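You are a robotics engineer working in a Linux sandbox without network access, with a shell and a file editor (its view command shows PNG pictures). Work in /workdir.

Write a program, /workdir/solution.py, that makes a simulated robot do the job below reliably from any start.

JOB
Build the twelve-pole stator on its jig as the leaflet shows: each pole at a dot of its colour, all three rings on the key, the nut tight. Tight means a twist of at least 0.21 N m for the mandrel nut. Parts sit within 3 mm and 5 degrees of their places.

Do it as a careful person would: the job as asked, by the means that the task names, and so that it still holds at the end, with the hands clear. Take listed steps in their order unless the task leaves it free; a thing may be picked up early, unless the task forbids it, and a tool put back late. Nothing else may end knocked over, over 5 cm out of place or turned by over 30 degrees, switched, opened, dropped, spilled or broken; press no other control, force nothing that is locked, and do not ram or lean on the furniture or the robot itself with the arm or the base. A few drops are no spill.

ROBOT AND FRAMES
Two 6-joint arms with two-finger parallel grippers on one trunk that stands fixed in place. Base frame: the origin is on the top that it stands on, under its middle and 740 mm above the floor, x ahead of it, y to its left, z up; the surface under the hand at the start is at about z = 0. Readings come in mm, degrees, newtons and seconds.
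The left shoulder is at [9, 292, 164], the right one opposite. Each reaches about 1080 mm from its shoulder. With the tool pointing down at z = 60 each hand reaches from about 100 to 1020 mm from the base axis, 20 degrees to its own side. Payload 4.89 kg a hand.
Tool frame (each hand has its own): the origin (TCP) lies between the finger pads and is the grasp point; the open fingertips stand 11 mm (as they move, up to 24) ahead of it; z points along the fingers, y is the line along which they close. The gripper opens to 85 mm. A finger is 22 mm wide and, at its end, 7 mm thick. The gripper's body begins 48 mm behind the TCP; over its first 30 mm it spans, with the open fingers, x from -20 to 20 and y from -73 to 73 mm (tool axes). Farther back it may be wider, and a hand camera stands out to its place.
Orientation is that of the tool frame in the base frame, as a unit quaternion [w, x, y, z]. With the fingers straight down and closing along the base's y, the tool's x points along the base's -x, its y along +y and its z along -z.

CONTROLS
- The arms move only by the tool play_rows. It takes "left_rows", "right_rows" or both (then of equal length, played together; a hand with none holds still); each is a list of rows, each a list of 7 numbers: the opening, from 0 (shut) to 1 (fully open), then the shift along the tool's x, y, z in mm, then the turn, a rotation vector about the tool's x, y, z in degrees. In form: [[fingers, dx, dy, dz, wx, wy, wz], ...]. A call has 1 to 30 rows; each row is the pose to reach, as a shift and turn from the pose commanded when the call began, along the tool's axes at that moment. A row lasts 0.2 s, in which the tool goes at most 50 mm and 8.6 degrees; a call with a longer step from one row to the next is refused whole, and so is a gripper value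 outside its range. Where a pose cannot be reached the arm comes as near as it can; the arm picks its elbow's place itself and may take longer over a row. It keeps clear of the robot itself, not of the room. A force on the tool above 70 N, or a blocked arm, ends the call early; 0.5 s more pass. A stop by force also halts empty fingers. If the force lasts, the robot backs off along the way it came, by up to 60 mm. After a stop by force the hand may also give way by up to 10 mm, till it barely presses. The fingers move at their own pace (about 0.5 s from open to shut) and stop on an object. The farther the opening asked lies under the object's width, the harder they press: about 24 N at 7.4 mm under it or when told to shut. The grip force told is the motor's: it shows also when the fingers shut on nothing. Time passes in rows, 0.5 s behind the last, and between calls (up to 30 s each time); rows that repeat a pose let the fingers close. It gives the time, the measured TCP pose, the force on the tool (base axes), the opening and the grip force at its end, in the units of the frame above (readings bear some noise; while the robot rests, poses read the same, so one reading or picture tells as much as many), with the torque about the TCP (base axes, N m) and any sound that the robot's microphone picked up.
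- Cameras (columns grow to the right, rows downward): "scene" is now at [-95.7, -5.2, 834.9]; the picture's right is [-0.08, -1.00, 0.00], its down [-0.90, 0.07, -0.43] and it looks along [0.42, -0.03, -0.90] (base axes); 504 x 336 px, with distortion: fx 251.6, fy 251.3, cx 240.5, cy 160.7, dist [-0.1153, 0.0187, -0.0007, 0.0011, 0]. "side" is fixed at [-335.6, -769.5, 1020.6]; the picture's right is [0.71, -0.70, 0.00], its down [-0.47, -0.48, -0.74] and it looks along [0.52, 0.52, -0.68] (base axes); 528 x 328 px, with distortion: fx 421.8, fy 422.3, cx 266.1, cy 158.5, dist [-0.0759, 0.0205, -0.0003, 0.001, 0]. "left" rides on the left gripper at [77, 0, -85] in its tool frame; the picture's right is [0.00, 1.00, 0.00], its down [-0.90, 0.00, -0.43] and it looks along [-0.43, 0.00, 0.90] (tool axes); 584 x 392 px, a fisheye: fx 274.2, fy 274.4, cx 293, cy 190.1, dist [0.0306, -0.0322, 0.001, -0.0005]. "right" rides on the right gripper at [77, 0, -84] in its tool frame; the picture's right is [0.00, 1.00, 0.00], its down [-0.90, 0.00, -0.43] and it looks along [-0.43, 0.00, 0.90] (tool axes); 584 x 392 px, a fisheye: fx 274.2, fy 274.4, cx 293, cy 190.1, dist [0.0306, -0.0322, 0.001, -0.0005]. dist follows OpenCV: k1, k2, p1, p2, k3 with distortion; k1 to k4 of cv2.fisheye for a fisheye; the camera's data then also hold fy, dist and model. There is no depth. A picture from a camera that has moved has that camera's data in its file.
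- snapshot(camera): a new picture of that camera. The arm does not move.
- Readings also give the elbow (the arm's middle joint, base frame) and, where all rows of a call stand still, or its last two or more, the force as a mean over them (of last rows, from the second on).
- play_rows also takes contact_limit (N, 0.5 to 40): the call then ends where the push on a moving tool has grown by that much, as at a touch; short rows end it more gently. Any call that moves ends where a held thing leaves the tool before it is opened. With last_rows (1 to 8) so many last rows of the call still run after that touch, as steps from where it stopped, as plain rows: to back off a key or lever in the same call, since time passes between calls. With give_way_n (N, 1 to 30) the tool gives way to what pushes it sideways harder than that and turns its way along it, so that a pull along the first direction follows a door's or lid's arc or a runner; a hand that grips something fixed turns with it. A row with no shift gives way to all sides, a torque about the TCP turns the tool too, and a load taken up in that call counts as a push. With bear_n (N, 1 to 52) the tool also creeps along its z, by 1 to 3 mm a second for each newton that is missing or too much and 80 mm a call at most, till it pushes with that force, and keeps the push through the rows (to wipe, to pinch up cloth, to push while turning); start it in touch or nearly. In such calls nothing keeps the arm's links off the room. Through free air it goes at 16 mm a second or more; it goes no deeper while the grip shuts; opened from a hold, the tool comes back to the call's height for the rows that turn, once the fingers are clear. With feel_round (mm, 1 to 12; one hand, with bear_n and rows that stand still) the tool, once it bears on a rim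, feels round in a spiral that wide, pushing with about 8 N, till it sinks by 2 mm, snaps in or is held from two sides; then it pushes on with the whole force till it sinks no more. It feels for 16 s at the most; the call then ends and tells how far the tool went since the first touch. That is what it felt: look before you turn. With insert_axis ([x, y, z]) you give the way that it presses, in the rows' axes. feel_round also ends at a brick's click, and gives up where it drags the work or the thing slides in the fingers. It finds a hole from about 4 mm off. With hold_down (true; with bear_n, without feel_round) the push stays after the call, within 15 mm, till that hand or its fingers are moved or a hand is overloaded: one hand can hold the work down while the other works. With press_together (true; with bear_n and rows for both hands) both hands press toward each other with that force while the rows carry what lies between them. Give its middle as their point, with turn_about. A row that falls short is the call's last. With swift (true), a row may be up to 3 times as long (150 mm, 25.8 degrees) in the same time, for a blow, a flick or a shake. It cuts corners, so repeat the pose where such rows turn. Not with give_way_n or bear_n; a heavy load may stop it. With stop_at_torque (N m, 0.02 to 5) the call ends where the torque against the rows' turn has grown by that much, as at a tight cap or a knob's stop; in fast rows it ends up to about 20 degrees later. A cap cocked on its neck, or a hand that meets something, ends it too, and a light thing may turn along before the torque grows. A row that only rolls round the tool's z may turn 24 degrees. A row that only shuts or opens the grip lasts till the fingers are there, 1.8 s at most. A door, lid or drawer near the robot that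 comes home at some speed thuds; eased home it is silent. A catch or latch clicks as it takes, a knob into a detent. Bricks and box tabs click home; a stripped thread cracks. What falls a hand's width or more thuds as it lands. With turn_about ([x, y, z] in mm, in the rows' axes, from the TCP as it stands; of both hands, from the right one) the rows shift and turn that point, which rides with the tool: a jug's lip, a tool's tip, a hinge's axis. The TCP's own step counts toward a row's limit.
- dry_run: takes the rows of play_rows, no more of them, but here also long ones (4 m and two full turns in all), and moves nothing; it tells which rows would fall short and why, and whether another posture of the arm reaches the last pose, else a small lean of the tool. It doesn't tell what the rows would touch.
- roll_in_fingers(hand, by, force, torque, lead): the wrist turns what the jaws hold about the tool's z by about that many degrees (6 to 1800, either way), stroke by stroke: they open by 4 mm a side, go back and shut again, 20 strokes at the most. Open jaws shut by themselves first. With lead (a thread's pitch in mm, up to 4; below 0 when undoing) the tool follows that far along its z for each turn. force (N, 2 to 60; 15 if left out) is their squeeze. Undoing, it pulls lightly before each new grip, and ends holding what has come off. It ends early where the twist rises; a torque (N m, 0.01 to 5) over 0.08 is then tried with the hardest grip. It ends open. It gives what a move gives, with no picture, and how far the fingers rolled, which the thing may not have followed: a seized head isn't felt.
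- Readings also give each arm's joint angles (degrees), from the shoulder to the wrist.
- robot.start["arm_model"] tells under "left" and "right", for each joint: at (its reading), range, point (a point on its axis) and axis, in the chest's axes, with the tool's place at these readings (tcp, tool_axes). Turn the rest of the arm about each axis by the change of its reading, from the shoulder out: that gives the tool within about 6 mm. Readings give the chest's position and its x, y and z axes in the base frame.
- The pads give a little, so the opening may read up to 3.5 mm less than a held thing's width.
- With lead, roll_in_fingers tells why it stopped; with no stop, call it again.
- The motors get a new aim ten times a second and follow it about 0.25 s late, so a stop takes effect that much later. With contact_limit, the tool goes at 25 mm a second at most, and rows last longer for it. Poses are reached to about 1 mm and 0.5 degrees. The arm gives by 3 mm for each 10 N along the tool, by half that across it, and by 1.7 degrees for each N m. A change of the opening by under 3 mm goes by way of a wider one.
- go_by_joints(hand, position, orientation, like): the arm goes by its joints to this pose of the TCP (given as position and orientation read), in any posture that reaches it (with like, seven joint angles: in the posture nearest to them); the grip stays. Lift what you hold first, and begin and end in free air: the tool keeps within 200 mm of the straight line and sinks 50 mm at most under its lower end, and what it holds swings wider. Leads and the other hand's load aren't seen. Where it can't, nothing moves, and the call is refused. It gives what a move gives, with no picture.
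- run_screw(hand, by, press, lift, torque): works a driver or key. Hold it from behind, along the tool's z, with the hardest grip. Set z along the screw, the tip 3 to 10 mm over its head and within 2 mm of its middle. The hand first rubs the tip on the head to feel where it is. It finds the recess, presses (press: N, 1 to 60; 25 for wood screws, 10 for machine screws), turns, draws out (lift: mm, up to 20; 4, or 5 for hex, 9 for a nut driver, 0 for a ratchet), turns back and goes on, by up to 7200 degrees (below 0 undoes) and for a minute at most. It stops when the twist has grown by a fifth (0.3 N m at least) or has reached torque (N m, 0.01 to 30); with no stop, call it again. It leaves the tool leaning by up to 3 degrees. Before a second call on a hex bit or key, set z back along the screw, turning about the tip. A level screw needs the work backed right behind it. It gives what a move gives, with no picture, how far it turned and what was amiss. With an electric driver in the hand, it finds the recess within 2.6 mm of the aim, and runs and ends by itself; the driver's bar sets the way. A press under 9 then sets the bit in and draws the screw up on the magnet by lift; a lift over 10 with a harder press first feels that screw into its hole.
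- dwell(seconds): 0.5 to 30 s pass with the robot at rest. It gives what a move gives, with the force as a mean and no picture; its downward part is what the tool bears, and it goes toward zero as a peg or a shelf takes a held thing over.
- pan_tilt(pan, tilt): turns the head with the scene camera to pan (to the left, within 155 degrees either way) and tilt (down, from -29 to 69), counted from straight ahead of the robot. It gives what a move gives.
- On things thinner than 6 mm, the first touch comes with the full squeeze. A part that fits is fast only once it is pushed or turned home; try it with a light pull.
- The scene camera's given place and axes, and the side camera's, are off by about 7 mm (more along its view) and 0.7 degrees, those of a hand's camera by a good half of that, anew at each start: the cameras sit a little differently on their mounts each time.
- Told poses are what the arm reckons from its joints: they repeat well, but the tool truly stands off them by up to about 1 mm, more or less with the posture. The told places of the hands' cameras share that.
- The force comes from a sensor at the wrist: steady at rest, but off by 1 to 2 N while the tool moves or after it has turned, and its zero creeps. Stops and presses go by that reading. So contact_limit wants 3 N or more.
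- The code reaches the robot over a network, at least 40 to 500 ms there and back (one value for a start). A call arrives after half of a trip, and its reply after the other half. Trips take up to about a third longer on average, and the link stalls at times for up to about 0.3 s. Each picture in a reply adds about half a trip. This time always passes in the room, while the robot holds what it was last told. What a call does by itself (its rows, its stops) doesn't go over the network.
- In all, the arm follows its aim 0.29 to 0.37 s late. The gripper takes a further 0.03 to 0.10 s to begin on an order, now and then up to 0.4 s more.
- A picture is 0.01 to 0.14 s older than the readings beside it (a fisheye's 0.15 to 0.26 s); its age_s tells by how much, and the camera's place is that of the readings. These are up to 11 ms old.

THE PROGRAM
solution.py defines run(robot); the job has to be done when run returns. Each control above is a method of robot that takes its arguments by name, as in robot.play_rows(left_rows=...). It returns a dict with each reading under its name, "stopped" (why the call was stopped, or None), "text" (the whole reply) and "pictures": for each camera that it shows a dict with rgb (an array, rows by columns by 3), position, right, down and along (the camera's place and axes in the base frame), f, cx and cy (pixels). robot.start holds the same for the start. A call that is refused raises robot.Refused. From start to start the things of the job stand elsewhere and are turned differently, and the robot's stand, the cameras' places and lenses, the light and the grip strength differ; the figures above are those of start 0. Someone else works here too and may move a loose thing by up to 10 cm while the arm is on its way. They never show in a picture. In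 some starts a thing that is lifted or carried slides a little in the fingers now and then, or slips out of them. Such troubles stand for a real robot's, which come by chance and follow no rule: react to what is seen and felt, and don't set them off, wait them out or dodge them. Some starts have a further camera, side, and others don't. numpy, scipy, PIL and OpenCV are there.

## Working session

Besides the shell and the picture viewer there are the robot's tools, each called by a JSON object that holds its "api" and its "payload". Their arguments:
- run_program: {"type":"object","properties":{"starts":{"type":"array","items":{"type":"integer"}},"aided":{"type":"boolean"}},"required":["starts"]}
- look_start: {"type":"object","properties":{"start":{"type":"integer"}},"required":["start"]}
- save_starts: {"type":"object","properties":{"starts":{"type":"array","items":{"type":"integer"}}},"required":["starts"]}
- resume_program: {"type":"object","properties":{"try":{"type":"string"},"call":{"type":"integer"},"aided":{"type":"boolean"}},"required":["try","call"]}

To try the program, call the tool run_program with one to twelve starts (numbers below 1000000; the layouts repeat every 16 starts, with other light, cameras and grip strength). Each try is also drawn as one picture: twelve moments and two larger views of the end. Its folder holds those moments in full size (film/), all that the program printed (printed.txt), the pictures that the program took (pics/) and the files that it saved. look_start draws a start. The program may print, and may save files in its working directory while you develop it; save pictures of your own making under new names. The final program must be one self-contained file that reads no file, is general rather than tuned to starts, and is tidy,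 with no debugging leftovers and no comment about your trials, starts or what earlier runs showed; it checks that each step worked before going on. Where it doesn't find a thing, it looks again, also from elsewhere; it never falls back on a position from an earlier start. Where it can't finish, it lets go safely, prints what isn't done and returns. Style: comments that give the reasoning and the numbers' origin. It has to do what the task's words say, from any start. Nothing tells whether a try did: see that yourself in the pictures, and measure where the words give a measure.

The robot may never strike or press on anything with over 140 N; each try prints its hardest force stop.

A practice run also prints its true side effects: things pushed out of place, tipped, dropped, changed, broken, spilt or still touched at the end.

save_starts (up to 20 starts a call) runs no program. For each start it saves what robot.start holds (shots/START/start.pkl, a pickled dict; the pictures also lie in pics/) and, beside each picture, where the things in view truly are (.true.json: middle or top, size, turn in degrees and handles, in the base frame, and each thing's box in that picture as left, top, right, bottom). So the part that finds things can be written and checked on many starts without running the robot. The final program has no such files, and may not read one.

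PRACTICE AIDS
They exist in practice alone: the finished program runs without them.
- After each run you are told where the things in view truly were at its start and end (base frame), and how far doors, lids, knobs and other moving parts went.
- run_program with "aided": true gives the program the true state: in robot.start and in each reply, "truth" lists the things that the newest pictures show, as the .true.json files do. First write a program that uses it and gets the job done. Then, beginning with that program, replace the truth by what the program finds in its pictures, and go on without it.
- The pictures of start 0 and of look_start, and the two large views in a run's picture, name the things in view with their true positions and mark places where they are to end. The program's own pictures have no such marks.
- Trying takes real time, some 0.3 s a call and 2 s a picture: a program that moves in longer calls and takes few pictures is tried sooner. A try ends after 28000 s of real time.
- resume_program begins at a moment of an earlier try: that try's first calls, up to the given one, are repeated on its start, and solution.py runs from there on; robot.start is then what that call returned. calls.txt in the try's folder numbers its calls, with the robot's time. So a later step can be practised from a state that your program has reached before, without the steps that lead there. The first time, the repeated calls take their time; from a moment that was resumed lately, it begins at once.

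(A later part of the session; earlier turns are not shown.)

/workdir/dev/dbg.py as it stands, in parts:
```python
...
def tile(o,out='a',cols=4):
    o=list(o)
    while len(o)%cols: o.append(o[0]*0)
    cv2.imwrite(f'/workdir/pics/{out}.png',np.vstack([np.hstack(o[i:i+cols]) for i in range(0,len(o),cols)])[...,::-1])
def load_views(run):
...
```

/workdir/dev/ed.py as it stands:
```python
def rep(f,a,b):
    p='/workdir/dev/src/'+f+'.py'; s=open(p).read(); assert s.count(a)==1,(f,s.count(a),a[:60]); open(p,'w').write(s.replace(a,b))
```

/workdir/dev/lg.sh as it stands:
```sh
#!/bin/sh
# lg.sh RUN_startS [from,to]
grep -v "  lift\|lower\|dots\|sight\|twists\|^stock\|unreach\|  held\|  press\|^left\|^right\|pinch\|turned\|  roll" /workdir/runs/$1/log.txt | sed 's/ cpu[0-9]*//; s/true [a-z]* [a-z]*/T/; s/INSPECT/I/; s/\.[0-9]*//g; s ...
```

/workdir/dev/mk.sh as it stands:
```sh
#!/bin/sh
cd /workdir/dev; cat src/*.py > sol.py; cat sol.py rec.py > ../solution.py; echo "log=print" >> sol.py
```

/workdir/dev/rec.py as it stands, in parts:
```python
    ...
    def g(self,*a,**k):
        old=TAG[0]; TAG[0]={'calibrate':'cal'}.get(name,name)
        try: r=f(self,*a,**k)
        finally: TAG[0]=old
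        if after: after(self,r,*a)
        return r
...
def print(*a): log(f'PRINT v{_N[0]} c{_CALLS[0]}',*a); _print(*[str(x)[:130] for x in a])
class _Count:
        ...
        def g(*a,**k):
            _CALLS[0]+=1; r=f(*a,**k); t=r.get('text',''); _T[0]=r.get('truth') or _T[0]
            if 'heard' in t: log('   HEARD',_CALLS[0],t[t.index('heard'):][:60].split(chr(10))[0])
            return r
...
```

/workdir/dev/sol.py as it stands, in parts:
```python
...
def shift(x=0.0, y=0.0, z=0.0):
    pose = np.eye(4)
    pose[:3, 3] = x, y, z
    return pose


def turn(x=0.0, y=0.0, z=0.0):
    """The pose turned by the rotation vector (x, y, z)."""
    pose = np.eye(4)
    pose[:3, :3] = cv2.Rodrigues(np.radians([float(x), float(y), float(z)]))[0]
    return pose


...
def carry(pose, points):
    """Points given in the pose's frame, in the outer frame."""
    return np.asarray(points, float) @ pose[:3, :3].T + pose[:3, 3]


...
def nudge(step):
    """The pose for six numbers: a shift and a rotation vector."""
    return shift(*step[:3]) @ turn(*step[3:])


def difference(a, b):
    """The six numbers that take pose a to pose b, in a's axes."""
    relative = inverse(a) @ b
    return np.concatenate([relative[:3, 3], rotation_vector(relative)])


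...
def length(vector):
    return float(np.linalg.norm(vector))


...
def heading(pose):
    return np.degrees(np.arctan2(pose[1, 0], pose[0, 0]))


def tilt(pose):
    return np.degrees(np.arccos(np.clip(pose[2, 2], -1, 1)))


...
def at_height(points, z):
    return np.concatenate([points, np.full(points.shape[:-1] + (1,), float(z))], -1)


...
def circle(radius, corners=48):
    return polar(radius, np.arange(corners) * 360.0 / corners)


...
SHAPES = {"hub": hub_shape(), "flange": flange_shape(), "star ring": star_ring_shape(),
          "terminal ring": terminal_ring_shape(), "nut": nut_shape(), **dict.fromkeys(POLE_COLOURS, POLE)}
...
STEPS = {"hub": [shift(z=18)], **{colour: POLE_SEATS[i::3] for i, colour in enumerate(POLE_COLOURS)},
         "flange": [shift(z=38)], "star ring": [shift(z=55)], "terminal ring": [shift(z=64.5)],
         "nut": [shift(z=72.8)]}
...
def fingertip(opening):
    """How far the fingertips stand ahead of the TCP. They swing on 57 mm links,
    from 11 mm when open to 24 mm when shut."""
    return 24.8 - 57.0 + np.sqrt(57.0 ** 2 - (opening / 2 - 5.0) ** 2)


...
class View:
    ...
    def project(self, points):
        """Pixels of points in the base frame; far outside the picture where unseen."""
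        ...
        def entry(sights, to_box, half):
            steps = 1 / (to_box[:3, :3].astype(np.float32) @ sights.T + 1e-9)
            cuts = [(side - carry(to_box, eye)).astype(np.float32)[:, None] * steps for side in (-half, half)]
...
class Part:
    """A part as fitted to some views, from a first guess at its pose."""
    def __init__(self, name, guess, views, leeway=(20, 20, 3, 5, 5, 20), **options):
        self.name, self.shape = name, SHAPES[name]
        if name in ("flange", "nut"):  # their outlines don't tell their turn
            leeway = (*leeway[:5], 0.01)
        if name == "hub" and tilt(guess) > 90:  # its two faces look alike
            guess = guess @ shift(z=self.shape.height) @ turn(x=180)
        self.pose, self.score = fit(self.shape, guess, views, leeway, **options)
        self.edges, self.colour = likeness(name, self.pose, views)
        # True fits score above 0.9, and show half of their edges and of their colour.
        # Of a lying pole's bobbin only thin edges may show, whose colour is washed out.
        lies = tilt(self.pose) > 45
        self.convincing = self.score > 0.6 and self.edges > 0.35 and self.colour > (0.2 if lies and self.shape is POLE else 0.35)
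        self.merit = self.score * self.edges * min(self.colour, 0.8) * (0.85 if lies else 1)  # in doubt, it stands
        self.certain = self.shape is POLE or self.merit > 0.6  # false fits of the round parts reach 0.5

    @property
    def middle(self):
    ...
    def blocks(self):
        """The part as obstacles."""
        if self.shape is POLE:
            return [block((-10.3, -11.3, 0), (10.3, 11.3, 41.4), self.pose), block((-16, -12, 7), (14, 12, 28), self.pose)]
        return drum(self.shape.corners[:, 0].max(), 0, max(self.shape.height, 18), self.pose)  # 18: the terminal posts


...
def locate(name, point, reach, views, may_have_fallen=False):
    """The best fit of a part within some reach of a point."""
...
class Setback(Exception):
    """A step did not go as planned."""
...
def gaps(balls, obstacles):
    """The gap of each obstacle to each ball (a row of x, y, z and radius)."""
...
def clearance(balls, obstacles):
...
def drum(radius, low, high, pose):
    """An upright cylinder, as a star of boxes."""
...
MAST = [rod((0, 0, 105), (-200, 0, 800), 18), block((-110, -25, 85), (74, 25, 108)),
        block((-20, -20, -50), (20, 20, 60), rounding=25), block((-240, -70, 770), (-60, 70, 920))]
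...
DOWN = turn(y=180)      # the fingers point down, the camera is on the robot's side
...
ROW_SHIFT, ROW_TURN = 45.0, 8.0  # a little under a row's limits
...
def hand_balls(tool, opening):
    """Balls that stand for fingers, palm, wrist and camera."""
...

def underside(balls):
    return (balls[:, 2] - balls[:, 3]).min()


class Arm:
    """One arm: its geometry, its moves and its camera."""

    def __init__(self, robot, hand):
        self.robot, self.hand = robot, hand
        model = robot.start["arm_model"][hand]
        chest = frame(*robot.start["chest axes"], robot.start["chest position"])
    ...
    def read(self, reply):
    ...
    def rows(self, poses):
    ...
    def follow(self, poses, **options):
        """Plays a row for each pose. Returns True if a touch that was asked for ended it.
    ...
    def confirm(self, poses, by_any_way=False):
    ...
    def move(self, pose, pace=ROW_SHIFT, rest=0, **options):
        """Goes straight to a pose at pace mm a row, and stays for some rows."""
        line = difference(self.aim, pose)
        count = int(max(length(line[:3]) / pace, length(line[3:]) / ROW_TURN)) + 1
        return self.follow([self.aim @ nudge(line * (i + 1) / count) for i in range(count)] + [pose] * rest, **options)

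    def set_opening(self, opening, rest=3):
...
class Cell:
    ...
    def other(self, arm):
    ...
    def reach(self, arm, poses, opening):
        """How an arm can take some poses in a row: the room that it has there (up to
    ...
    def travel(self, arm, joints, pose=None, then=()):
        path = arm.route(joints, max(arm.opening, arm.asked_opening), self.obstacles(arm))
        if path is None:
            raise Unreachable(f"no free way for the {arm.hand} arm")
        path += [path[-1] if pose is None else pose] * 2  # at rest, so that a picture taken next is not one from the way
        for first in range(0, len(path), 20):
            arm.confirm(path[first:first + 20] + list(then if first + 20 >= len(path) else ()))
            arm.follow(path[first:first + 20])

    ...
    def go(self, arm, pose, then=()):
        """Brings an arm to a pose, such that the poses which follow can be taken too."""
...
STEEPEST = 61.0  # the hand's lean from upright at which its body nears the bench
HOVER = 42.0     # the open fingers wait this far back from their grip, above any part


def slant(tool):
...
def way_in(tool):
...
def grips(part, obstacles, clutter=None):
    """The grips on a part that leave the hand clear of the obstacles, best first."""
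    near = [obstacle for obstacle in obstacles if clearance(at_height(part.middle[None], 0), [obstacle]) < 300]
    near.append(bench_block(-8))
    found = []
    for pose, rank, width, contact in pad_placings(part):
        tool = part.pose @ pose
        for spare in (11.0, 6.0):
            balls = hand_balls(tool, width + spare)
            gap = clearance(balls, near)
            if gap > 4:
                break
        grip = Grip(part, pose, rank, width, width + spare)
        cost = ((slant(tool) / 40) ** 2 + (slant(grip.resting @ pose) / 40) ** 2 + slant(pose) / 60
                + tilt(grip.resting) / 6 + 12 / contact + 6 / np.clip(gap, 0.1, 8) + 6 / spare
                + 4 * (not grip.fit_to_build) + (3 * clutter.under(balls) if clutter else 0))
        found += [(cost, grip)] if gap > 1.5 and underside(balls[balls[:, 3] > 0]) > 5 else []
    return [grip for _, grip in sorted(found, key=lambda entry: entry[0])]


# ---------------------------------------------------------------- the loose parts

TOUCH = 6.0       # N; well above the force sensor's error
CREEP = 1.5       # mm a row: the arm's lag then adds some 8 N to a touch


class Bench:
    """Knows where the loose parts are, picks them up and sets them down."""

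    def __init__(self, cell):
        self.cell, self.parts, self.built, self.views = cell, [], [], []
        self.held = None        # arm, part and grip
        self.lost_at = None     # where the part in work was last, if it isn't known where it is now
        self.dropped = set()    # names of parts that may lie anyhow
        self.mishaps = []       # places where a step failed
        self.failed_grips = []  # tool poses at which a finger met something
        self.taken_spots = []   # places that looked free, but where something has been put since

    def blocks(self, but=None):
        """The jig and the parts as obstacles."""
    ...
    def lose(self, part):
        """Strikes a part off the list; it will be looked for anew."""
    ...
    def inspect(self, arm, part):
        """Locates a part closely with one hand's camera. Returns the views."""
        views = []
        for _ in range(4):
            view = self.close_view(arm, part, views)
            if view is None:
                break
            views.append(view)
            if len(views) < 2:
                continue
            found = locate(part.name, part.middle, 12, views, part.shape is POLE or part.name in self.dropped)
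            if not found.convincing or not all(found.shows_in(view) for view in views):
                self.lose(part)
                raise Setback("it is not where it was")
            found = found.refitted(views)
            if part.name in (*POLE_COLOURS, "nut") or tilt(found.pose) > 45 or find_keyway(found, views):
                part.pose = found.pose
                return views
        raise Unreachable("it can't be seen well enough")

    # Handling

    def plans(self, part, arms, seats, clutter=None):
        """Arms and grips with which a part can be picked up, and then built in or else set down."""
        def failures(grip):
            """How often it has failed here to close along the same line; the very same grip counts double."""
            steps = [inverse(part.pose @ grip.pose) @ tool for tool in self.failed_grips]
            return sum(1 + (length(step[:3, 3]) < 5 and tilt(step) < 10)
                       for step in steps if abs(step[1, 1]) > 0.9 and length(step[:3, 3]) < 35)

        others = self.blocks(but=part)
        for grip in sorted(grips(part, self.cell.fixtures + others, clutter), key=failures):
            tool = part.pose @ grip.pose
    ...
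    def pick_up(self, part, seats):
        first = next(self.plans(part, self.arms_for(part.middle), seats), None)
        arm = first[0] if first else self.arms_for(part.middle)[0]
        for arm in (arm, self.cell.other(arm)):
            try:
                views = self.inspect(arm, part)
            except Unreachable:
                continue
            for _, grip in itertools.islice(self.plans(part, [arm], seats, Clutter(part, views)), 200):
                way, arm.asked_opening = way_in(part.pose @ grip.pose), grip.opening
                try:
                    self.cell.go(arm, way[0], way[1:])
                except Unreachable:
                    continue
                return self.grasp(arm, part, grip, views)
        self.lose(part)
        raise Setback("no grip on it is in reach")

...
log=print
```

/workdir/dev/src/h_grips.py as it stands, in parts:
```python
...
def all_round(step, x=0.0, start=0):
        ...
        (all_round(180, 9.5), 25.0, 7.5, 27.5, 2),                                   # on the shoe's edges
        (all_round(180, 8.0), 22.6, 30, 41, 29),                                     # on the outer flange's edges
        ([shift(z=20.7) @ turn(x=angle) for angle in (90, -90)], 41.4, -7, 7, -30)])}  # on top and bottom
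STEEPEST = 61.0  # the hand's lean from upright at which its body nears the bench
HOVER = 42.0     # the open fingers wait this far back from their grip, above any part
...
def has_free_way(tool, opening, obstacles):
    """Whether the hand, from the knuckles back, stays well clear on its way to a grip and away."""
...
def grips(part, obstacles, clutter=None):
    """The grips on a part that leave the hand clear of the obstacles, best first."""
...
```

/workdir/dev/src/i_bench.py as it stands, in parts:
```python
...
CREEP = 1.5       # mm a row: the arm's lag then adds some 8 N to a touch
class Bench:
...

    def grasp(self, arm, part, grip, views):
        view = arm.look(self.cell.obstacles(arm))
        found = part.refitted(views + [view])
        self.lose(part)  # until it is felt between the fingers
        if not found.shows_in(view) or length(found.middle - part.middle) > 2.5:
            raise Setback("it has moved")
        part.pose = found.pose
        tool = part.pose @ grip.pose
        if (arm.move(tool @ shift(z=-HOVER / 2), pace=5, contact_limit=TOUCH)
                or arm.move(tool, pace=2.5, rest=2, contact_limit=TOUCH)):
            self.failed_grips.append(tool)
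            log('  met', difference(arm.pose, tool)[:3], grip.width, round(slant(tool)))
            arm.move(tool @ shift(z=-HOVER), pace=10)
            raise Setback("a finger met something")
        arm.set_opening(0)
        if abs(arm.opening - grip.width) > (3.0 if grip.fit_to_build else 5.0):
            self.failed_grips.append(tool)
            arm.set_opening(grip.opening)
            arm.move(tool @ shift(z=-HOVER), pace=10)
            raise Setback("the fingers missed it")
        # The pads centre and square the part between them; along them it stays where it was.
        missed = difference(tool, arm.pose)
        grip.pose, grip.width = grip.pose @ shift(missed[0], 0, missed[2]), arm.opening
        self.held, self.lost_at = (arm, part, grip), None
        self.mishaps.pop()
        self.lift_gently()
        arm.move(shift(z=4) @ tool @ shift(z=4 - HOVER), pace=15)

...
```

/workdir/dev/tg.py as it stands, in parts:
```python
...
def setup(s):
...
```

```bash
cd /workdir/dev; cp -r src src_027; cat > /tmp/e1.py <<'EOF'
import sys; sys.path.insert(0,'/workdir/dev')
from ed import rep
# 1
rep('f_arm','''def underside(balls):
    return (balls[:, 2] - balls[:, 3]).min()
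''','''def underside(balls):
    return (balls[:, 2] - balls[:, 3]).min()


def in_steps(start, end, pace=ROW_SHIFT):
    """The straight way from one pose to another, at pace mm a row."""
    line = difference(start, end)
    count = int(max(length(line[:3]) / pace, length(line[3:]) / ROW_TURN)) + 1
    return [start @ nudge(line * (i + 1) / count) for i in range(count)]
''')
rep('f_arm','''        """Goes straight to a pose at pace mm a row, and stays for some rows."""
        line = difference(self.aim, pose)
        count = int(max(length(line[:3]) / pace, length(line[3:]) / ROW_TURN)) + 1
        return self.follow([self.aim @ nudge(line * (i + 1) / count) for i in range(count)] + [pose] * rest, **options)
''','''        """Goes straight to a pose, and stays for some rows."""
        return self.follow(in_steps(self.aim, pose, pace) + [pose] * rest, **options)
''')
rep('g_cell','''        for first in range(0, len(path), 20):
            arm.confirm(''','''        path = [step for start, end in zip([arm.aim] + path, path) for step in in_steps(start, end)]
        for first in range(0, len(path), 20):
            arm.confirm(''')
# 2
rep('e_parts','''        return drum(self.shape.corners[:, 0].max(), 0, max(self.shape.height, 18), self.pose)  # 18: the terminal posts
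''','''        height = 18 if self.name == "terminal ring" else self.shape.height  # with its posts
        return drum(self.shape.corners[:, 0].max(), 0, height, self.pose)
''')
EOF
python3 /tmp/e1.py; cat u5.py; cat u6.py; cat u3.py; cat tg.py; sh lg.sh 027_start41 | tail -40
```

```text
from tg import *
V={v.n:v for v in load_views('027_start36')}
for ns,c in (((189,190),(414,-137)),((184,185),(386,-118)),((191,),(414,-137))):
    vs=[V[n] for n in ns]
    for g in (shift(*c,0),shift(*c,21.5)@turn(x=180)):
        p=Part('nut',g,vs); print(ns,p.middle.round(1),round(tilt(p.pose)),np.round([p.score,p.edges,p.merit],2))
for run,s,ns,c in (('027_start41',9,(191,192),(33,-54,9)),('027_start47',15,(142,143),(284,83,25))):
    V={v.n:v for v in load_views(run)}; j=setup(s); b=j.bench; b.parts=[]
    for n in('hub','red','yellow'):
        for seat in STEPS[n]:
            p=Part.__new__(Part); p.name=n; p.shape=SHAPES[n]; p.pose=j.cell.jig@seat; b.built.append(p)
    p=locate('blue',np.array(c,float),12,[V[n] for n in ns],True)
    from collections import Counter
    print(run,p.middle,Counter(r for _,r,_,_ in pad_placings(p)))
    gs=grips(p,j.cell.fixtures+b.blocks())
    print([(g.width,round(slant(p.pose@g.pose)),int(has_free_way(p.pose@g.pose,g.opening,b.blocks())),[round((j.cell.reach(a,way_in(p.pose@g.pose),g.opening) or [-1])[0]) for a in j.cell.arms]) for g in gs][:14],len(gs))
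from dbg import *
import re,os
def lv(run,n):
    f=glob.glob(f'../runs/{run}/v{n:03d}_*')[0]; d=pickle.load(open(f,'rb')); v=View.__new__(View); v.__dict__.update(d); v.rgb=balanced(d['rgb'].astype(np.float32)); return v
o=[]
for run in sorted(os.listdir('../runs')):
    if run[:3] not in('017','018','022','023','024','025','027'): continue
    for l in open(f'../runs/{run}/log.txt'):
        m=re.match(r'INSPECT v(\d+) .* nut \[(.*?)\] (-?\d+) (\d+)',l)
        if m and not 20<int(m[4])<160:
            n=int(m[1]); c=np.array(m[2].split(),float); vs=[lv(run,n-2),lv(run,n-1)]
            a,b=[Part('nut',shift(*c)@turn(x=t)@shift(z=-10.75),vs) for t in(0,180)]
            o.append(f'{run[1:3]}.{run[9:]}:t{m[4]} {a.score*a.edges/b.score/b.edges:.2f}')
print('; '.join(o))
from dbg import *
import os
cases=[]
for run in sorted(os.listdir('../runs')):
    if run[:3] not in('017','018','024','025'): continue
    fs=sorted(glob.glob(f'../runs/{run}/v*_search_round.pkl'))
    if not fs: continue
    V={v.n:v for v in load_views(run) if v.tag=='search_round'}; seen=[]
    for n in V:
        if n-1 in V or n+1 not in V: continue
        vs=[V[n],V[n+1]]
        for t in vs[1].truth or []:
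            c=np.array(t['centre'])
            if 'pole' in t['name'] and t['tilt']>45 and all(v.shows(c[None,None]).all() for v in vs) and all(length(c-s)>10 for s in seen) and length(c-vs[0].camera[:3,3])<430:
                seen.append(c); cases.append((run,n,t,vs))
pickle.dump(cases,open('lying.pkl','wb')); print(len(cases))
for run,n,t,vs in cases:
    c=np.array(t['centre']); name=t['name'].split()[0]
    sp=[p for p,pt in spot(vs,c[:2]-48,c[:2]+48) if length((pt-c)[:2])<22]
    p=locate(name,c,14,vs,True)
    print(run,n,name,c,sp,round(length(p.middle-c)),np.round([p.score,p.edges,p.colour],2),[round(float(likeness(o,p.pose,vs)[1]),2) for o in POLE_COLOURS])
from dbg import *
import json
class R: pass
def setup(s):
    r=R(); r.start=pickle.load(open(f'../shots/{s}/start.pkl','rb')); j=Job(r); c=j.cell
    c.jig=shift(*{2:(225,-30),13:(225,-30),8:(275,20),10:(275,20),15:(275,20)}.get(s,(275,-30)))@turn(z=180); c.fixtures+=walls(c.jig)
    for a in c.arms: a.jig=c.jig; a.joints=parked(10.); a.parked_at=10.
    th={}
    for f in glob.glob(f'../shots/{s}/pics/*.true.json'):
        for t in json.load(open(f))['things']: th[(t['name'],tuple(t['centre']))]=t
    for t in th.values():
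        p=Part.__new__(Part); p.name,p.pose=true_pose(t); p.shape=SHAPES[p.name]
        if t['tilt']>30: p.pose=shift(283.5,92.9,20)@turn(z=84)@turn(y=56)@shift(z=-20.7)
        j.bench.parts.append(p)
    return j
if __name__=='__main__':
  for s in map(int,sys.argv[1:]):
    j=setup(s); b=j.bench; t0=time.time()
    for p in b.parts:
        t=time.time(); pl=next(b.plans(p,b.arms_for(p.middle),STEPS[p.name]),None)
        if pl is None: print(s,p.name,p.middle,'NONE',round(time.time()-t,1)); continue
        a,g=pl
        if slant(g.pose)>1 or not g.fit_to_build or g.opening-g.width<10 or time.time()-t>5: print(s,p.name,p.middle,a.hand,g.pose[:3,3],round(slant(g.pose)),round(slant(p.pose@g.pose)),g.width,g.opening,g.fit_to_build,round(time.time()-t,1))
    print(s,'time',round(time.time()-t0))
 set down [480 259 20]
I v102 left yellow [479 259 19] -165 0 T [482, 260, 21] y-165 t0
 grasp [ 0 0 57] slant 0 0 20 31 True
I v109 left yellow [ 123 -254 19] 12 0 T [122, -255, 21] y11 t0
 grasp [ 0 0 56] slant 0 0 20 31 True
SLIPPED yellow 59 0
PRINT v111 yellow: SLIPPED
comb v116 [('yellow', ([305, -0, 44]), 10, 0, 'T [304, -1, 45] y45 t9')]
I v122 left blue [ 305 -202 23] 180 0 T [307, -203, 25] y180 t0
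 grasp [-0 -0 56] slant 0 0 20 31 True
I v129 right blue [311 178 25] 67 0 T [310, 178, 25] y67 t0
 grasp [ 0 0 56] slant 0 0 20 31 True
 HEARD 982 heard: thud
PRINT v130 blue: DROPPED at [ 10 38 160]
I v134 right blue [276 76 12] 174 80 T [277, 77, 12] y174 t81
 grasp [ -1 -21 27] slant 45 36 30 41 False
 set down [140 80 21]
I v137 right blue [140 80 20] -164 0 T [141, 81, 21] y-164 t0
 grasp [-0 -0 57] slant 0 0 20 31 True
I v144 left blue [ 269 -324 24] -129 0 T [271, -324, 25] y-130 t0
 grasp [ 0 0 57] slant 0 0 20 31 True
PRINT v146 blue: it has slid in the fingers
 set down [139 79 18]
I v148 left blue [140 79 19] -15 0 T [139, 79, 21] y-15 t0
 grasp [-0 -0 57] slant 0 0 20 31 True
I v157 left blue [ 67 -283 20] 131 0 T [68, -285, 21] y131 t0
 grasp [-0 -5 56] slant 15 15 20 31 True
PRINT v158 blue:  1 (left hand): the held thing left the tool
I v162 left blue [ 14 -203 7] -43 89 T [14, -204, 9] y-43 t90
 grasp [ 12 -14 20 ] slant 90 1 41 52 False
 set down [140 -80 8]
I v165 left blue [140 -80 8] -13 89 T [140, -81, 9] y-13 t90
 grasp [ -1 -23 18] slant 90 15 30 41 False
PRINT v166 blue:  10 (left hand): the held thing left the tool
comb v171 [('nut', ([ 36, -57, 13]), 17, 0, 'T [33, -54, 9] y163 t90')]
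I v193 left blue [ 31 -52 8] 164 90 T [33, -54, 9] y163 t90
I v195 right blue [ 32 -53 8] 163 92 T [33, -54, 9] y163 t90
PRINT v195 blue: no grip on it is in reach
PRINT v217 Not built in: 1 x blue pole, 1 x flange, 1 x star ring, 1 x terminal ring, 1 x nut
END 384
```

```bash
cd /workdir/dev; cat > /tmp/e2.py <<'EOF'
import sys; sys.path.insert(0,'/workdir/dev')
from ed import rep
# 3
rep('e_parts','''        self.merit = self.score * self.edges * min(self.colour, 0.8) * (0.85 if lies else 1)  # in doubt, it stands
''','''        self.merit = self.score * self.edges * min(self.colour, 0.8)
        if lies:  # in doubt, it stands; but the nut's two ends differ little
            self.merit *= 0.94 if name == "nut" else 0.85
''')
# 4
rep('h_grips','''    return [grip for _, grip in sorted(found, key=lambda entry: entry[0])]

''','''    return [grip for _, grip in sorted(found, key=lambda entry: entry[0])]


def shoves(part, obstacles):
    """Ways to push a part 30 mm into the open with the shut fingertips: the tool's first and last pose, best first."""
    corners, found = carry(part.pose, part.shape.corners), []
    for way in at_height(circle(1.0, 18), 0):
        swept = np.vstack([corners + distance * way + [0, 0, 3] for distance in (10, 20, 30)])
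        if clearance(at_height(swept, 0), obstacles) < -1:
            continue
        freedom = clearance(at_height((part.middle + 30 * way + [0, 0, 30])[None], 0), obstacles)
        behind = part.middle + way * (((corners - part.middle) @ way).min() - 15)
        for yaw, lean in itertools.product(range(0, 360, 30), (0, -20, -40, -55)):
            behind[2] = corners[:, 2].min() + 3 - 11 * np.sin(np.radians(lean))  # the tips' lower edge is 3 mm up
            first = shift(*behind) @ turn(z=yaw) @ DOWN @ turn(y=lean) @ shift(z=-fingertip(SHUT))
            poses = way_in(first) + [shift(*distance * way) @ first for distance in (20, 40)]
            if clearance(np.vstack([hand_balls(pose, SHUT) for pose in poses]), obstacles) > 2:
                found.append((freedom + lean / 5, first, poses[-1]))
    return [entry[1:] for entry in sorted(found, key=lambda entry: -entry[0])]

''')
rep('h_grips','''HOVER = 42.0     # the open fingers wait this far back from their grip, above any part
''','''HOVER = 42.0     # the open fingers wait this far back from their grip, above any part
SHUT = 4.0       # the opening of empty fingers that push
''')
rep('i_bench','''        for arm in (arm, self.cell.other(arm)):
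            try:
                views = self.inspect(arm, part)
            except Unreachable:
                continue
''','''        seen_by = []
        for arm in (arm, self.cell.other(arm)):
            try:
                views = self.inspect(arm, part)
            except Unreachable:
                continue
            seen_by.append(arm)
''')
rep('i_bench','''        self.lose(part)
        raise Setback("no grip on it is in reach")
''','''        self.lose(part)
        if seen_by and part.certain:
            self.shove(part, seen_by)
        raise Setback("no grip on it is in reach")

    def shove(self, part, arms):
        for (first, last), arm in itertools.product(shoves(part, self.cell.fixtures + self.blocks()), arms):
            arm.asked_opening = SHUT
            try:
                self.cell.go(arm, way_in(first)[0], [first, last, way_in(last)[0]])
            except Unreachable:
                continue
            self.dropped.add(part.name)
            met = arm.move(first, pace=3, contact_limit=TOUCH)
            if not met:
                arm.move(last, pace=3, contact_limit=TOUCH)
            log('  shove', met, first[:3,3], last[:3,3], arm.pose[:3,3], round(slant(first)))
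            arm.move(arm.aim @ shift(z=-HOVER), pace=10)
            return
''')
EOF
python3 /tmp/e2.py; sh mk.sh; cat > u7.py <<'EOF'
from tg import *
for run,s,ns,c in (('027_start41',9,(191,192),(33,-54,9)),('027_start47',15,(142,143),(284,83,25))):
    V={v.n:v for v in load_views(run)}; j=setup(s); b=j.bench; b.parts=[]
    for n in('hub','red','yellow'):
        for seat in STEPS[n]:
            p=Part.__new__(Part); p.name=n; p.shape=SHAPES[n]; p.pose=j.cell.jig@seat; b.built.append(p)
    p=locate('blue',np.array(c,float),12,[V[n] for n in ns],True)
    print(run,p.middle,tilt(p.pose),p.pose[:3,2],p.colour)
    t=time.time(); sh=shoves(p,j.cell.fixtures+b.blocks()); print(len(sh),time.time()-t)
    t=time.time(); k=0
    for i,(f,l) in enumerate(sh):
        for a in j.cell.arms:
            a.asked_opening=SHUT
            r=j.cell.reach(a,[way_in(f)[0],f,l,way_in(l)[0]],SHUT)
            if r and k<8: k+=1; print(i,a.hand,round(r[0]),carry(f,[0,0,24]).round(),(l-f)[:2,3].round(),round(slant(f)),round(heading(f)))
    print(time.time()-t)
EOF
OMP_NUM_THREADS=1 python3 u7.py
```

```text
027_start41 [ 31.32 -51.97   8.27] 88.4462500050953 [0.3  0.95 0.03] 0.20427595915617766
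0 0.02729344367980957
6.4373016357421875e-06
027_start47 [283.63  83.03  23.42] 90.42180225954681 [-0.24  0.97 -0.01] 0.8671181913365981
0 5.280261516571045
5.0067901611328125e-06
```

```bash
cd /workdir/dev; cat sh2.py; python3 sh2.py 027_start41 191 192 193 027_start47 142 143 144
```

```text
from dbg import *
o=[]
for a in sys.argv[1:]:
    if '_' in a: V={v.n:v for v in load_views(a)}; continue
    v=V[int(a)]; im=(255*(v.raw/255.)**.7).astype(np.uint8).copy(); cv2.putText(im,f'{a} {v.tag}',(3,14),0,.5,(255,255,0),1); o.append(im); print(a,v.tool[:3,3],v.tool[:3,2],v.tool[:3,0],v.opening if hasattr(v,'opening') else '')
tile(o,'a',2 if len(o)<5 else 3)
191 [ 47.4 -53.5 191.1] [-0.1   0.01 -0.99] [ 0.99 -0.06 -0.1 ] 
192 [ 71.4 -98.9 181.2] [-0.23  0.26 -0.94] [ 0.62 -0.7  -0.34] 
193 [ -6.4 -98.  181.5] [ 0.23  0.26 -0.94] [-0.61 -0.71 -0.35] 
142 [274.  108.6  96. ] [-0.04  0.1  -0.99] [ 0.36 -0.93 -0.11] 
143 [291.1  86.5 142.4] [ 0.09  0.04 -0.99] [-0.93 -0.36 -0.1 ] 
144 [300.9  94.1 140.8] [-0.28 -0.19 -0.94] [ 0.78  0.52 -0.34] 
```

View /workdir/pics/a.png

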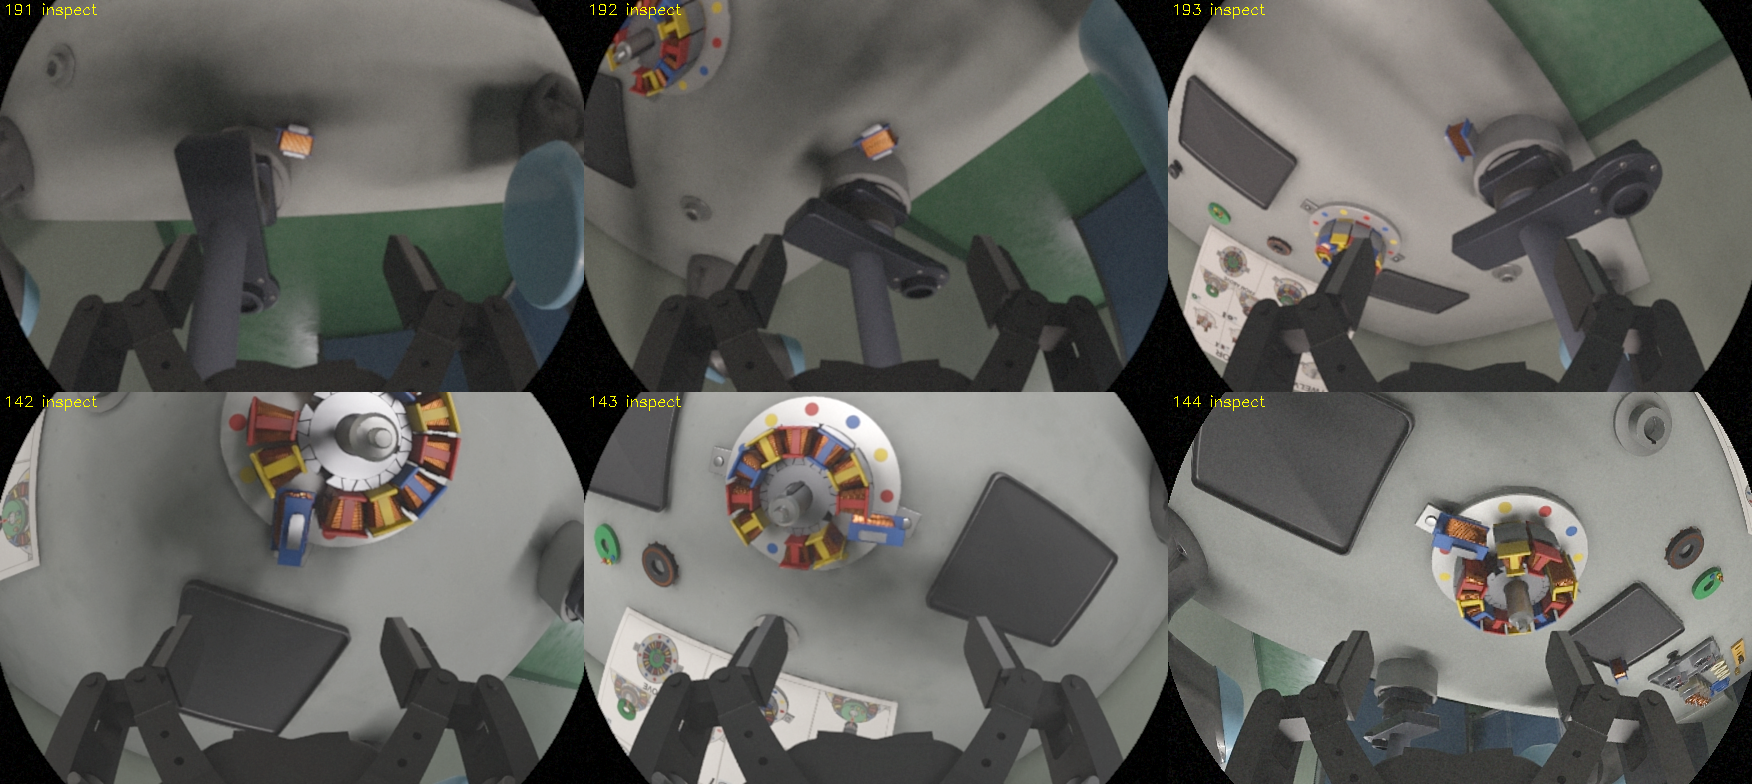

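```bash
cd /workdir/dev; OMP_NUM_THREADS=1 python3 u5.py | tail -4; sh lg.sh 027_start47 | grep -n -B3 -A12 "no grip" | head -50
```

```text
027_start41 [ 31.32 -51.97   8.27] Counter({4: 62})
[] 0
027_start47 [283.63  83.03  23.42] Counter({4: 74, 2: 42})
[] 0
44-PRINT v140 blue: DROPPED at [ 10 38 160]
45-I v144 right blue [283 83 23] 6 90 T [284, 83, 25] y13 t90
46-I v146 left blue [284 82 23] 6 91 T [284, 83, 25] y13 t90
47:PRINT v146 blue: no grip on it is in reach
48-comb v151 [('blue', ([283, 83, 23]), 92, 0, 'T [284, 83, 25] y13 t90')]
49-I v153 right blue [283 83 23] 9 90 T [284, 83, 25] y13 t90
50-I v155 left blue [284 83 24] 9 90 T [284, 83, 25] y13 t90
51:PRINT v155 blue: no grip on it is in reach
52-comb v160 [('blue', ([284, 83, 23]), 90, 0, 'T [284, 83, 25] y13 t90')]
53-I v162 right blue [283 83 23 ] 10 90 T [284, 83, 25] y13 t90
54-I v164 left blue [284 83 23] 7 90 T [284, 83, 25] y13 t90
55:PRINT v164 blue: no grip on it is in reach
56-comb v169 [('blue', ([283, 84, 25]), 91, 0, 'T [284, 83, 25] y13 t90')]
57-I v171 right blue [284 83 23] 13 90 T [284, 83, 25] y13 t90
58-I v173 left blue [284 83 23] 9 90 T [284, 83, 25] y13 t90
59:PRINT v173 blue: no grip on it is in reach
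60-comb v178 [('blue', ([283, 83, 25]), 91, 0, 'T [284, 83, 25] y13 t90')]
61-I v180 left blue [ 215 -278 23] 162 0 T [216, -279, 25] y162 t0
62- grasp [ 0 0 57] slant 0 0 20 31 True
63-PRINT v182 blue: it doesn't go into its slot
64- set down [400 159 20]
65-I v184 left blue [400 159 19] 105 0 T [401, 158, 21] y105 t0
66- grasp [-0 -0 57] slant 0 0 20 31 True
67-PRINT v186 blue: it doesn't go into its slot
68- set down [400 160 23]
69-I v188 left blue [400 160 20] 105 0 T [401, 159, 21] y105 t0
70- grasp [-0 -0 57] slant 0 0 20 31 True
71-PRINT v190 blue: it doesn't go into its slot
```

```bash
cd /workdir/dev; cat > /tmp/e3.py <<'EOF'
import sys,re; sys.path.insert(0,'/workdir/dev')
from ed import rep
p='/workdir/dev/src/h_grips.py'; s=open(p).read(); s=s[:s.index('def shoves')]+'''def touches(part, obstacles):
    """Tool poses that set the shut fingertips on top of a part, the most upright first."""
    top = np.append(part.middle[:2], carry(part.pose, part.shape.corners)[:, 2].max())
    for lean, yaw in itertools.product((0, -15, 15, -30, 30, -45), range(0, 360, 15)):
        tool = shift(*top) @ turn(z=yaw) @ DOWN @ turn(y=lean) @ shift(11 * np.sign(lean), 0, -fingertip(SHUT))
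        if clearance(np.vstack([hand_balls(pose, SHUT) for pose in way_in(shift(z=-4) @ tool)]), obstacles) > 2:
            yield tool

'''; open(p,'w').write(s)
p='/workdir/dev/src/i_bench.py'; s=open(p).read(); s=s[:s.index('    def shove')]+'''    def draw_out(self, part, arms):
        """Presses lightly on a part that is too close to something for a grip, and slides it into the open."""
        obstacles = self.cell.fixtures + self.blocks()
        steps = at_height(circle(30.0), 0)
        step = shift(*steps[gaps(at_height(part.middle + steps + [0, 0, 25], 0), obstacles).min(0).argmax()])
        for tool, arm in itertools.product(touches(part, obstacles), arms):
            arm.asked_opening = SHUT
            try:
                self.cell.go(arm, way_in(tool)[0], [tool, step @ tool, step @ way_in(tool)[0]])
            except Unreachable:
                continue
            self.dropped.add(part.name)
            if (not arm.move(shift(z=6) @ tool, pace=4, contact_limit=TOUCH)
                    and arm.move(shift(z=-10) @ tool, pace=CREEP, contact_limit=TOUCH)):
                log('  drag', arm.force, (arm.pose-tool)[:3,3], round(slant(tool)), step[:2,3])
                arm.move(shift(z=-2.5) @ arm.aim)
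                log('  drag', arm.force)
                arm.move(step @ arm.aim, pace=3, contact_limit=20)
                log('  drag', arm.force, (arm.pose-tool)[:3,3])
            arm.move(arm.aim @ shift(z=-HOVER), pace=10)
            return

'''+s[s.index('    def grasp'):]; open(p,'w').write(s)
rep('i_bench','self.shove(part, seen_by)','self.draw_out(part, seen_by)')
rep('h_grips','''        (all_round(180, 8.0), 22.6, 30, 41, 29),                                     # on the outer flange's edges
''','''        (all_round(180, 8.0), 22.6, 30, 41, 29),                                     # on the outer flange's edges
        (all_round(180, -6.0), 21.0, 10, 34, 2),                                     # on the coil's sides
''')
EOF
python3 /tmp/e3.py; sh mk.sh; cat > u7.py <<'EOF'
from tg import *
for run,s,ns,c in (('027_start41',9,(191,192),(33,-54,9)),('027_start47',15,(142,143),(284,83,25))):
    V={v.n:v for v in load_views(run)}; j=setup(s); b=j.bench; b.parts=[]
    for n in('hub','red','yellow'):
        for seat in STEPS[n]:
            p=Part.__new__(Part); p.name=n; p.shape=SHAPES[n]; p.pose=j.cell.jig@seat; b.built.append(p)
    p=locate('blue',np.array(c,float),12,[V[n] for n in ns],True)
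    print(run,p.middle,tilt(p.pose),p.pose[:3,2],p.colour)
    obstacles=j.cell.fixtures+b.blocks()
    gs=grips(p,obstacles)
    print([(g.width,round(slant(p.pose@g.pose)),int(has_free_way(p.pose@g.pose,g.opening,b.blocks())),[round((j.cell.reach(a,way_in(p.pose@g.pose),g.opening) or [-1])[0]) for a in j.cell.arms]) for g in gs][:8],len(gs))
    steps = at_height(circle(30.0), 0)
    step = shift(*steps[gaps(at_height(p.middle + steps + [0, 0, 25], 0), obstacles).min(0).argmax()]); print(step[:2,3])
    t=time.time(); sh=list(touches(p,obstacles)); print(len(sh),time.time()-t)
    t=time.time(); k=0
    for i,f in enumerate(sh):
        l=step@f
        for a in j.cell.arms:
            a.asked_opening=SHUT
            r=j.cell.reach(a,[way_in(f)[0],f,l,way_in(l)[0]],SHUT)
            if r and k<6: k+=1; print(i,a.hand,round(r[0]),carry(f,[[-11,0,24.7],[11,0,24.7]]).round(),round(slant(f)),round(heading(f)))
    print(time.time()-t)
EOF
OMP_NUM_THREADS=1 python3 u7.py
```

```text
027_start41 [ 31.32 -51.97   8.27] 88.4462500050953 [0.3  0.95 0.03] 0.20427595915617766
[] 0
[ 11.48 -27.72]
0 1.3817601203918457
9.059906005859375e-06
027_start47 [283.63  83.03  23.42] 90.42180225954681 [-0.24  0.97 -0.01] 0.8671181913365981
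[(21.0, 3, 1, [20, 20]), (21.0, 3, 1, [20, 20]), (21.0, 16, 1, [20, 20]), (21.0, 16, 1, [20, 20]), (21.0, 3, 1, [20, 20]), (21.0, 3, 1, [20, 20])] 6
[ 7.76 28.98]
36 1.024137020111084
0 left 20 [[293.  89.  40.]
 [274.  78.  40.]] 0 -150
0 right 20 [[293.  89.  40.]
 [274.  78.  40.]] 0 -150
1 left 20 [[291.  91.  40.]
 [276.  75.  40.]] 0 -135
1 right 20 [[291.  91.  40.]
 [276.  75.  40.]] 0 -135
2 left 20 [[274.  78.  40.]
 [293.  89.  40.]] 0 30
2 right 20 [[274.  78.  40.]
 [293.  89.  40.]] 0 30
1.1817386150360107
```

```bash
cd /workdir/dev; cat > /tmp/e4.py <<'EOF'
import sys,re; sys.path.insert(0,'/workdir/dev')
from ed import rep
rep('h_grips','''def touches(part, obstacles):
    """Tool poses that set the shut fingertips on top of a part, the most upright first."""
    top = np.append(part.middle[:2], carry(part.pose, part.shape.corners)[:, 2].max())
    for lean, yaw in itertools.product((0, -15, 15, -30, 30, -45), range(0, 360, 15)):
        tool = shift(*top) @''','''def touches(point, obstacles):
    """Tool poses that set the shut fingertips on a point from above, the most upright first."""
    for lean, yaw in itertools.product((0, -15, 15, -30, 30, -45), range(0, 360, 15)):
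        tool = shift(*point) @''')
rep('i_bench','''        for tool, arm in itertools.product(touches(part, obstacles), arms):
''','''        top = np.append(part.middle[:2] + step[:2, 3] / 4, carry(part.pose, part.shape.corners)[:, 2].max())
        for tool, arm in itertools.product(touches(top, obstacles), arms):
''')
EOF
python3 /tmp/e4.py; sh mk.sh; sed -i 's/touches(p,obstacles)/touches(np.append(p.middle[:2]+step[:2,3]\/4,carry(p.pose,p.shape.corners)[:,2].max()),obstacles)/' u7.py; OMP_NUM_THREADS=1 python3 u7.py | head -18
```

```text
027_start41 [ 31.32 -51.97   8.27] 88.4462500050953 [0.3  0.95 0.03] 0.20427595915617766
[] 0
[ 11.48 -27.72]
0 1.4475362300872803
7.152557373046875e-06
027_start47 [283.63  83.03  23.42] 90.42180225954681 [-0.24  0.97 -0.01] 0.8671181913365981
[(21.0, 3, 1, [20, 20]), (21.0, 3, 1, [20, 20]), (21.0, 16, 1, [20, 20]), (21.0, 16, 1, [20, 20]), (21.0, 3, 1, [20, 20]), (21.0, 3, 1, [20, 20])] 6
[ 7.76 28.98]
114 1.4988844394683838
0 left 20 [[297.  90.  40.]
 [275.  90.  40.]] 0 180
0 right 20 [[297.  90.  40.]
 [275.  90.  40.]] 0 180
1 left 20 [[296.  93.  40.]
 [275.  87.  40.]] 0 -165
1 right 20 [[296.  93.  40.]
 [275.  87.  40.]] 0 -165
2 left 20 [[295.  96.  40.]
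```

```bash
cd /workdir/dev; cat > /tmp/t.py <<'EOF'
import sys; sys.path.insert(0,'/workdir/dev')
from sol import *
np.set_printoptions(precision=1,suppress=True,linewidth=170)
point=np.array([34.2,-59,22])
for lean in (0,-15,15,-30,30,-45):
    best=None
    for yaw in range(0,360,15):
        tool = shift(*point) @ turn(z=yaw) @ DOWN @ turn(y=lean) @ shift(11 * np.sign(lean), 0, -fingertip(SHUT))
        g=gaps(np.vstack([hand_balls(pose, SHUT) for pose in way_in(shift(z=-4) @ tool)]), MAST).min(1)
        if best is None or g.min()>best[0]: best=g.min(),yaw,g,carry(tool,[[-11,0,24.7],[11,0,24.7]]).ravel()
    print(lean,best)
EOF
python3 /tmp/t.py
```

```text
0 (np.float64(-2.1461671163545084), 105, array([ 11.6,   0. ,  -2.1, 392.5]), array([ 31.4, -48.4,  22. ,  37. , -69.6,  22. ]))
-15 (np.float64(-4.891452200554756), 105, array([ 29.5,  10.5,  -4.9, 408.6]), array([ 28.7, -38.5,  27.7,  34.2, -59. ,  22. ]))
15 (np.float64(-6.504340244160176), 270, array([  4.2,  16.1,  -6.5, 404.6]), array([ 34.2, -59. ,  22. ,  34.2, -37.8,  27.7]))
-30 (np.float64(-2.6948822606321983), 105, array([ 52.1,  22.6,  -2.7, 456.9]), array([ 29.3, -40.6,  33. ,  34.2, -59. ,  22. ]))
30 (np.float64(-2.694882260632202), 285, array([ 18.7,  22.6,  -2.7, 456.9]), array([ 34.2, -59. ,  22. ,  29.3, -40.6,  33. ]))
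-45 (np.float64(0.7997909050535164), 105, array([ 66.8,  37.5,   0.8, 526.7]), array([ 30.2, -44. ,  37.6,  34.2, -59. ,  22. ]))
```

```bash
cd /workdir/dev; cat > /tmp/t.py <<'EOF'
import sys; sys.path.insert(0,'/workdir/dev')
from dbg import *
V={v.n:v for v in load_views('027_start41')}; o=[]
for n in (191,192,193,194,166,167):
    v=V[n]; im=cv2.resize((255*(v.raw/255.)**.6).astype(np.uint8),None,fx=3,fy=3,interpolation=cv2.INTER_CUBIC)
    for z in (0,30,60):
        px=(v.project(at_height(circle(44,36),z))+.5)*3-.5
        for p in px: cv2.circle(im,tuple(p.round().astype(int)),1,(255,z*4,0),-1)
    c=((v.project(np.array([0,0,40.]))+.5)*3).astype(int).clip(260); o.append(cv2.resize(im[c[1]-260:c[1]+260,c[0]-260:c[0]+260],(520,520)))
tile(o,'a',3)
EOF
python3 /tmp/t.py
```

```text
(no output)
```

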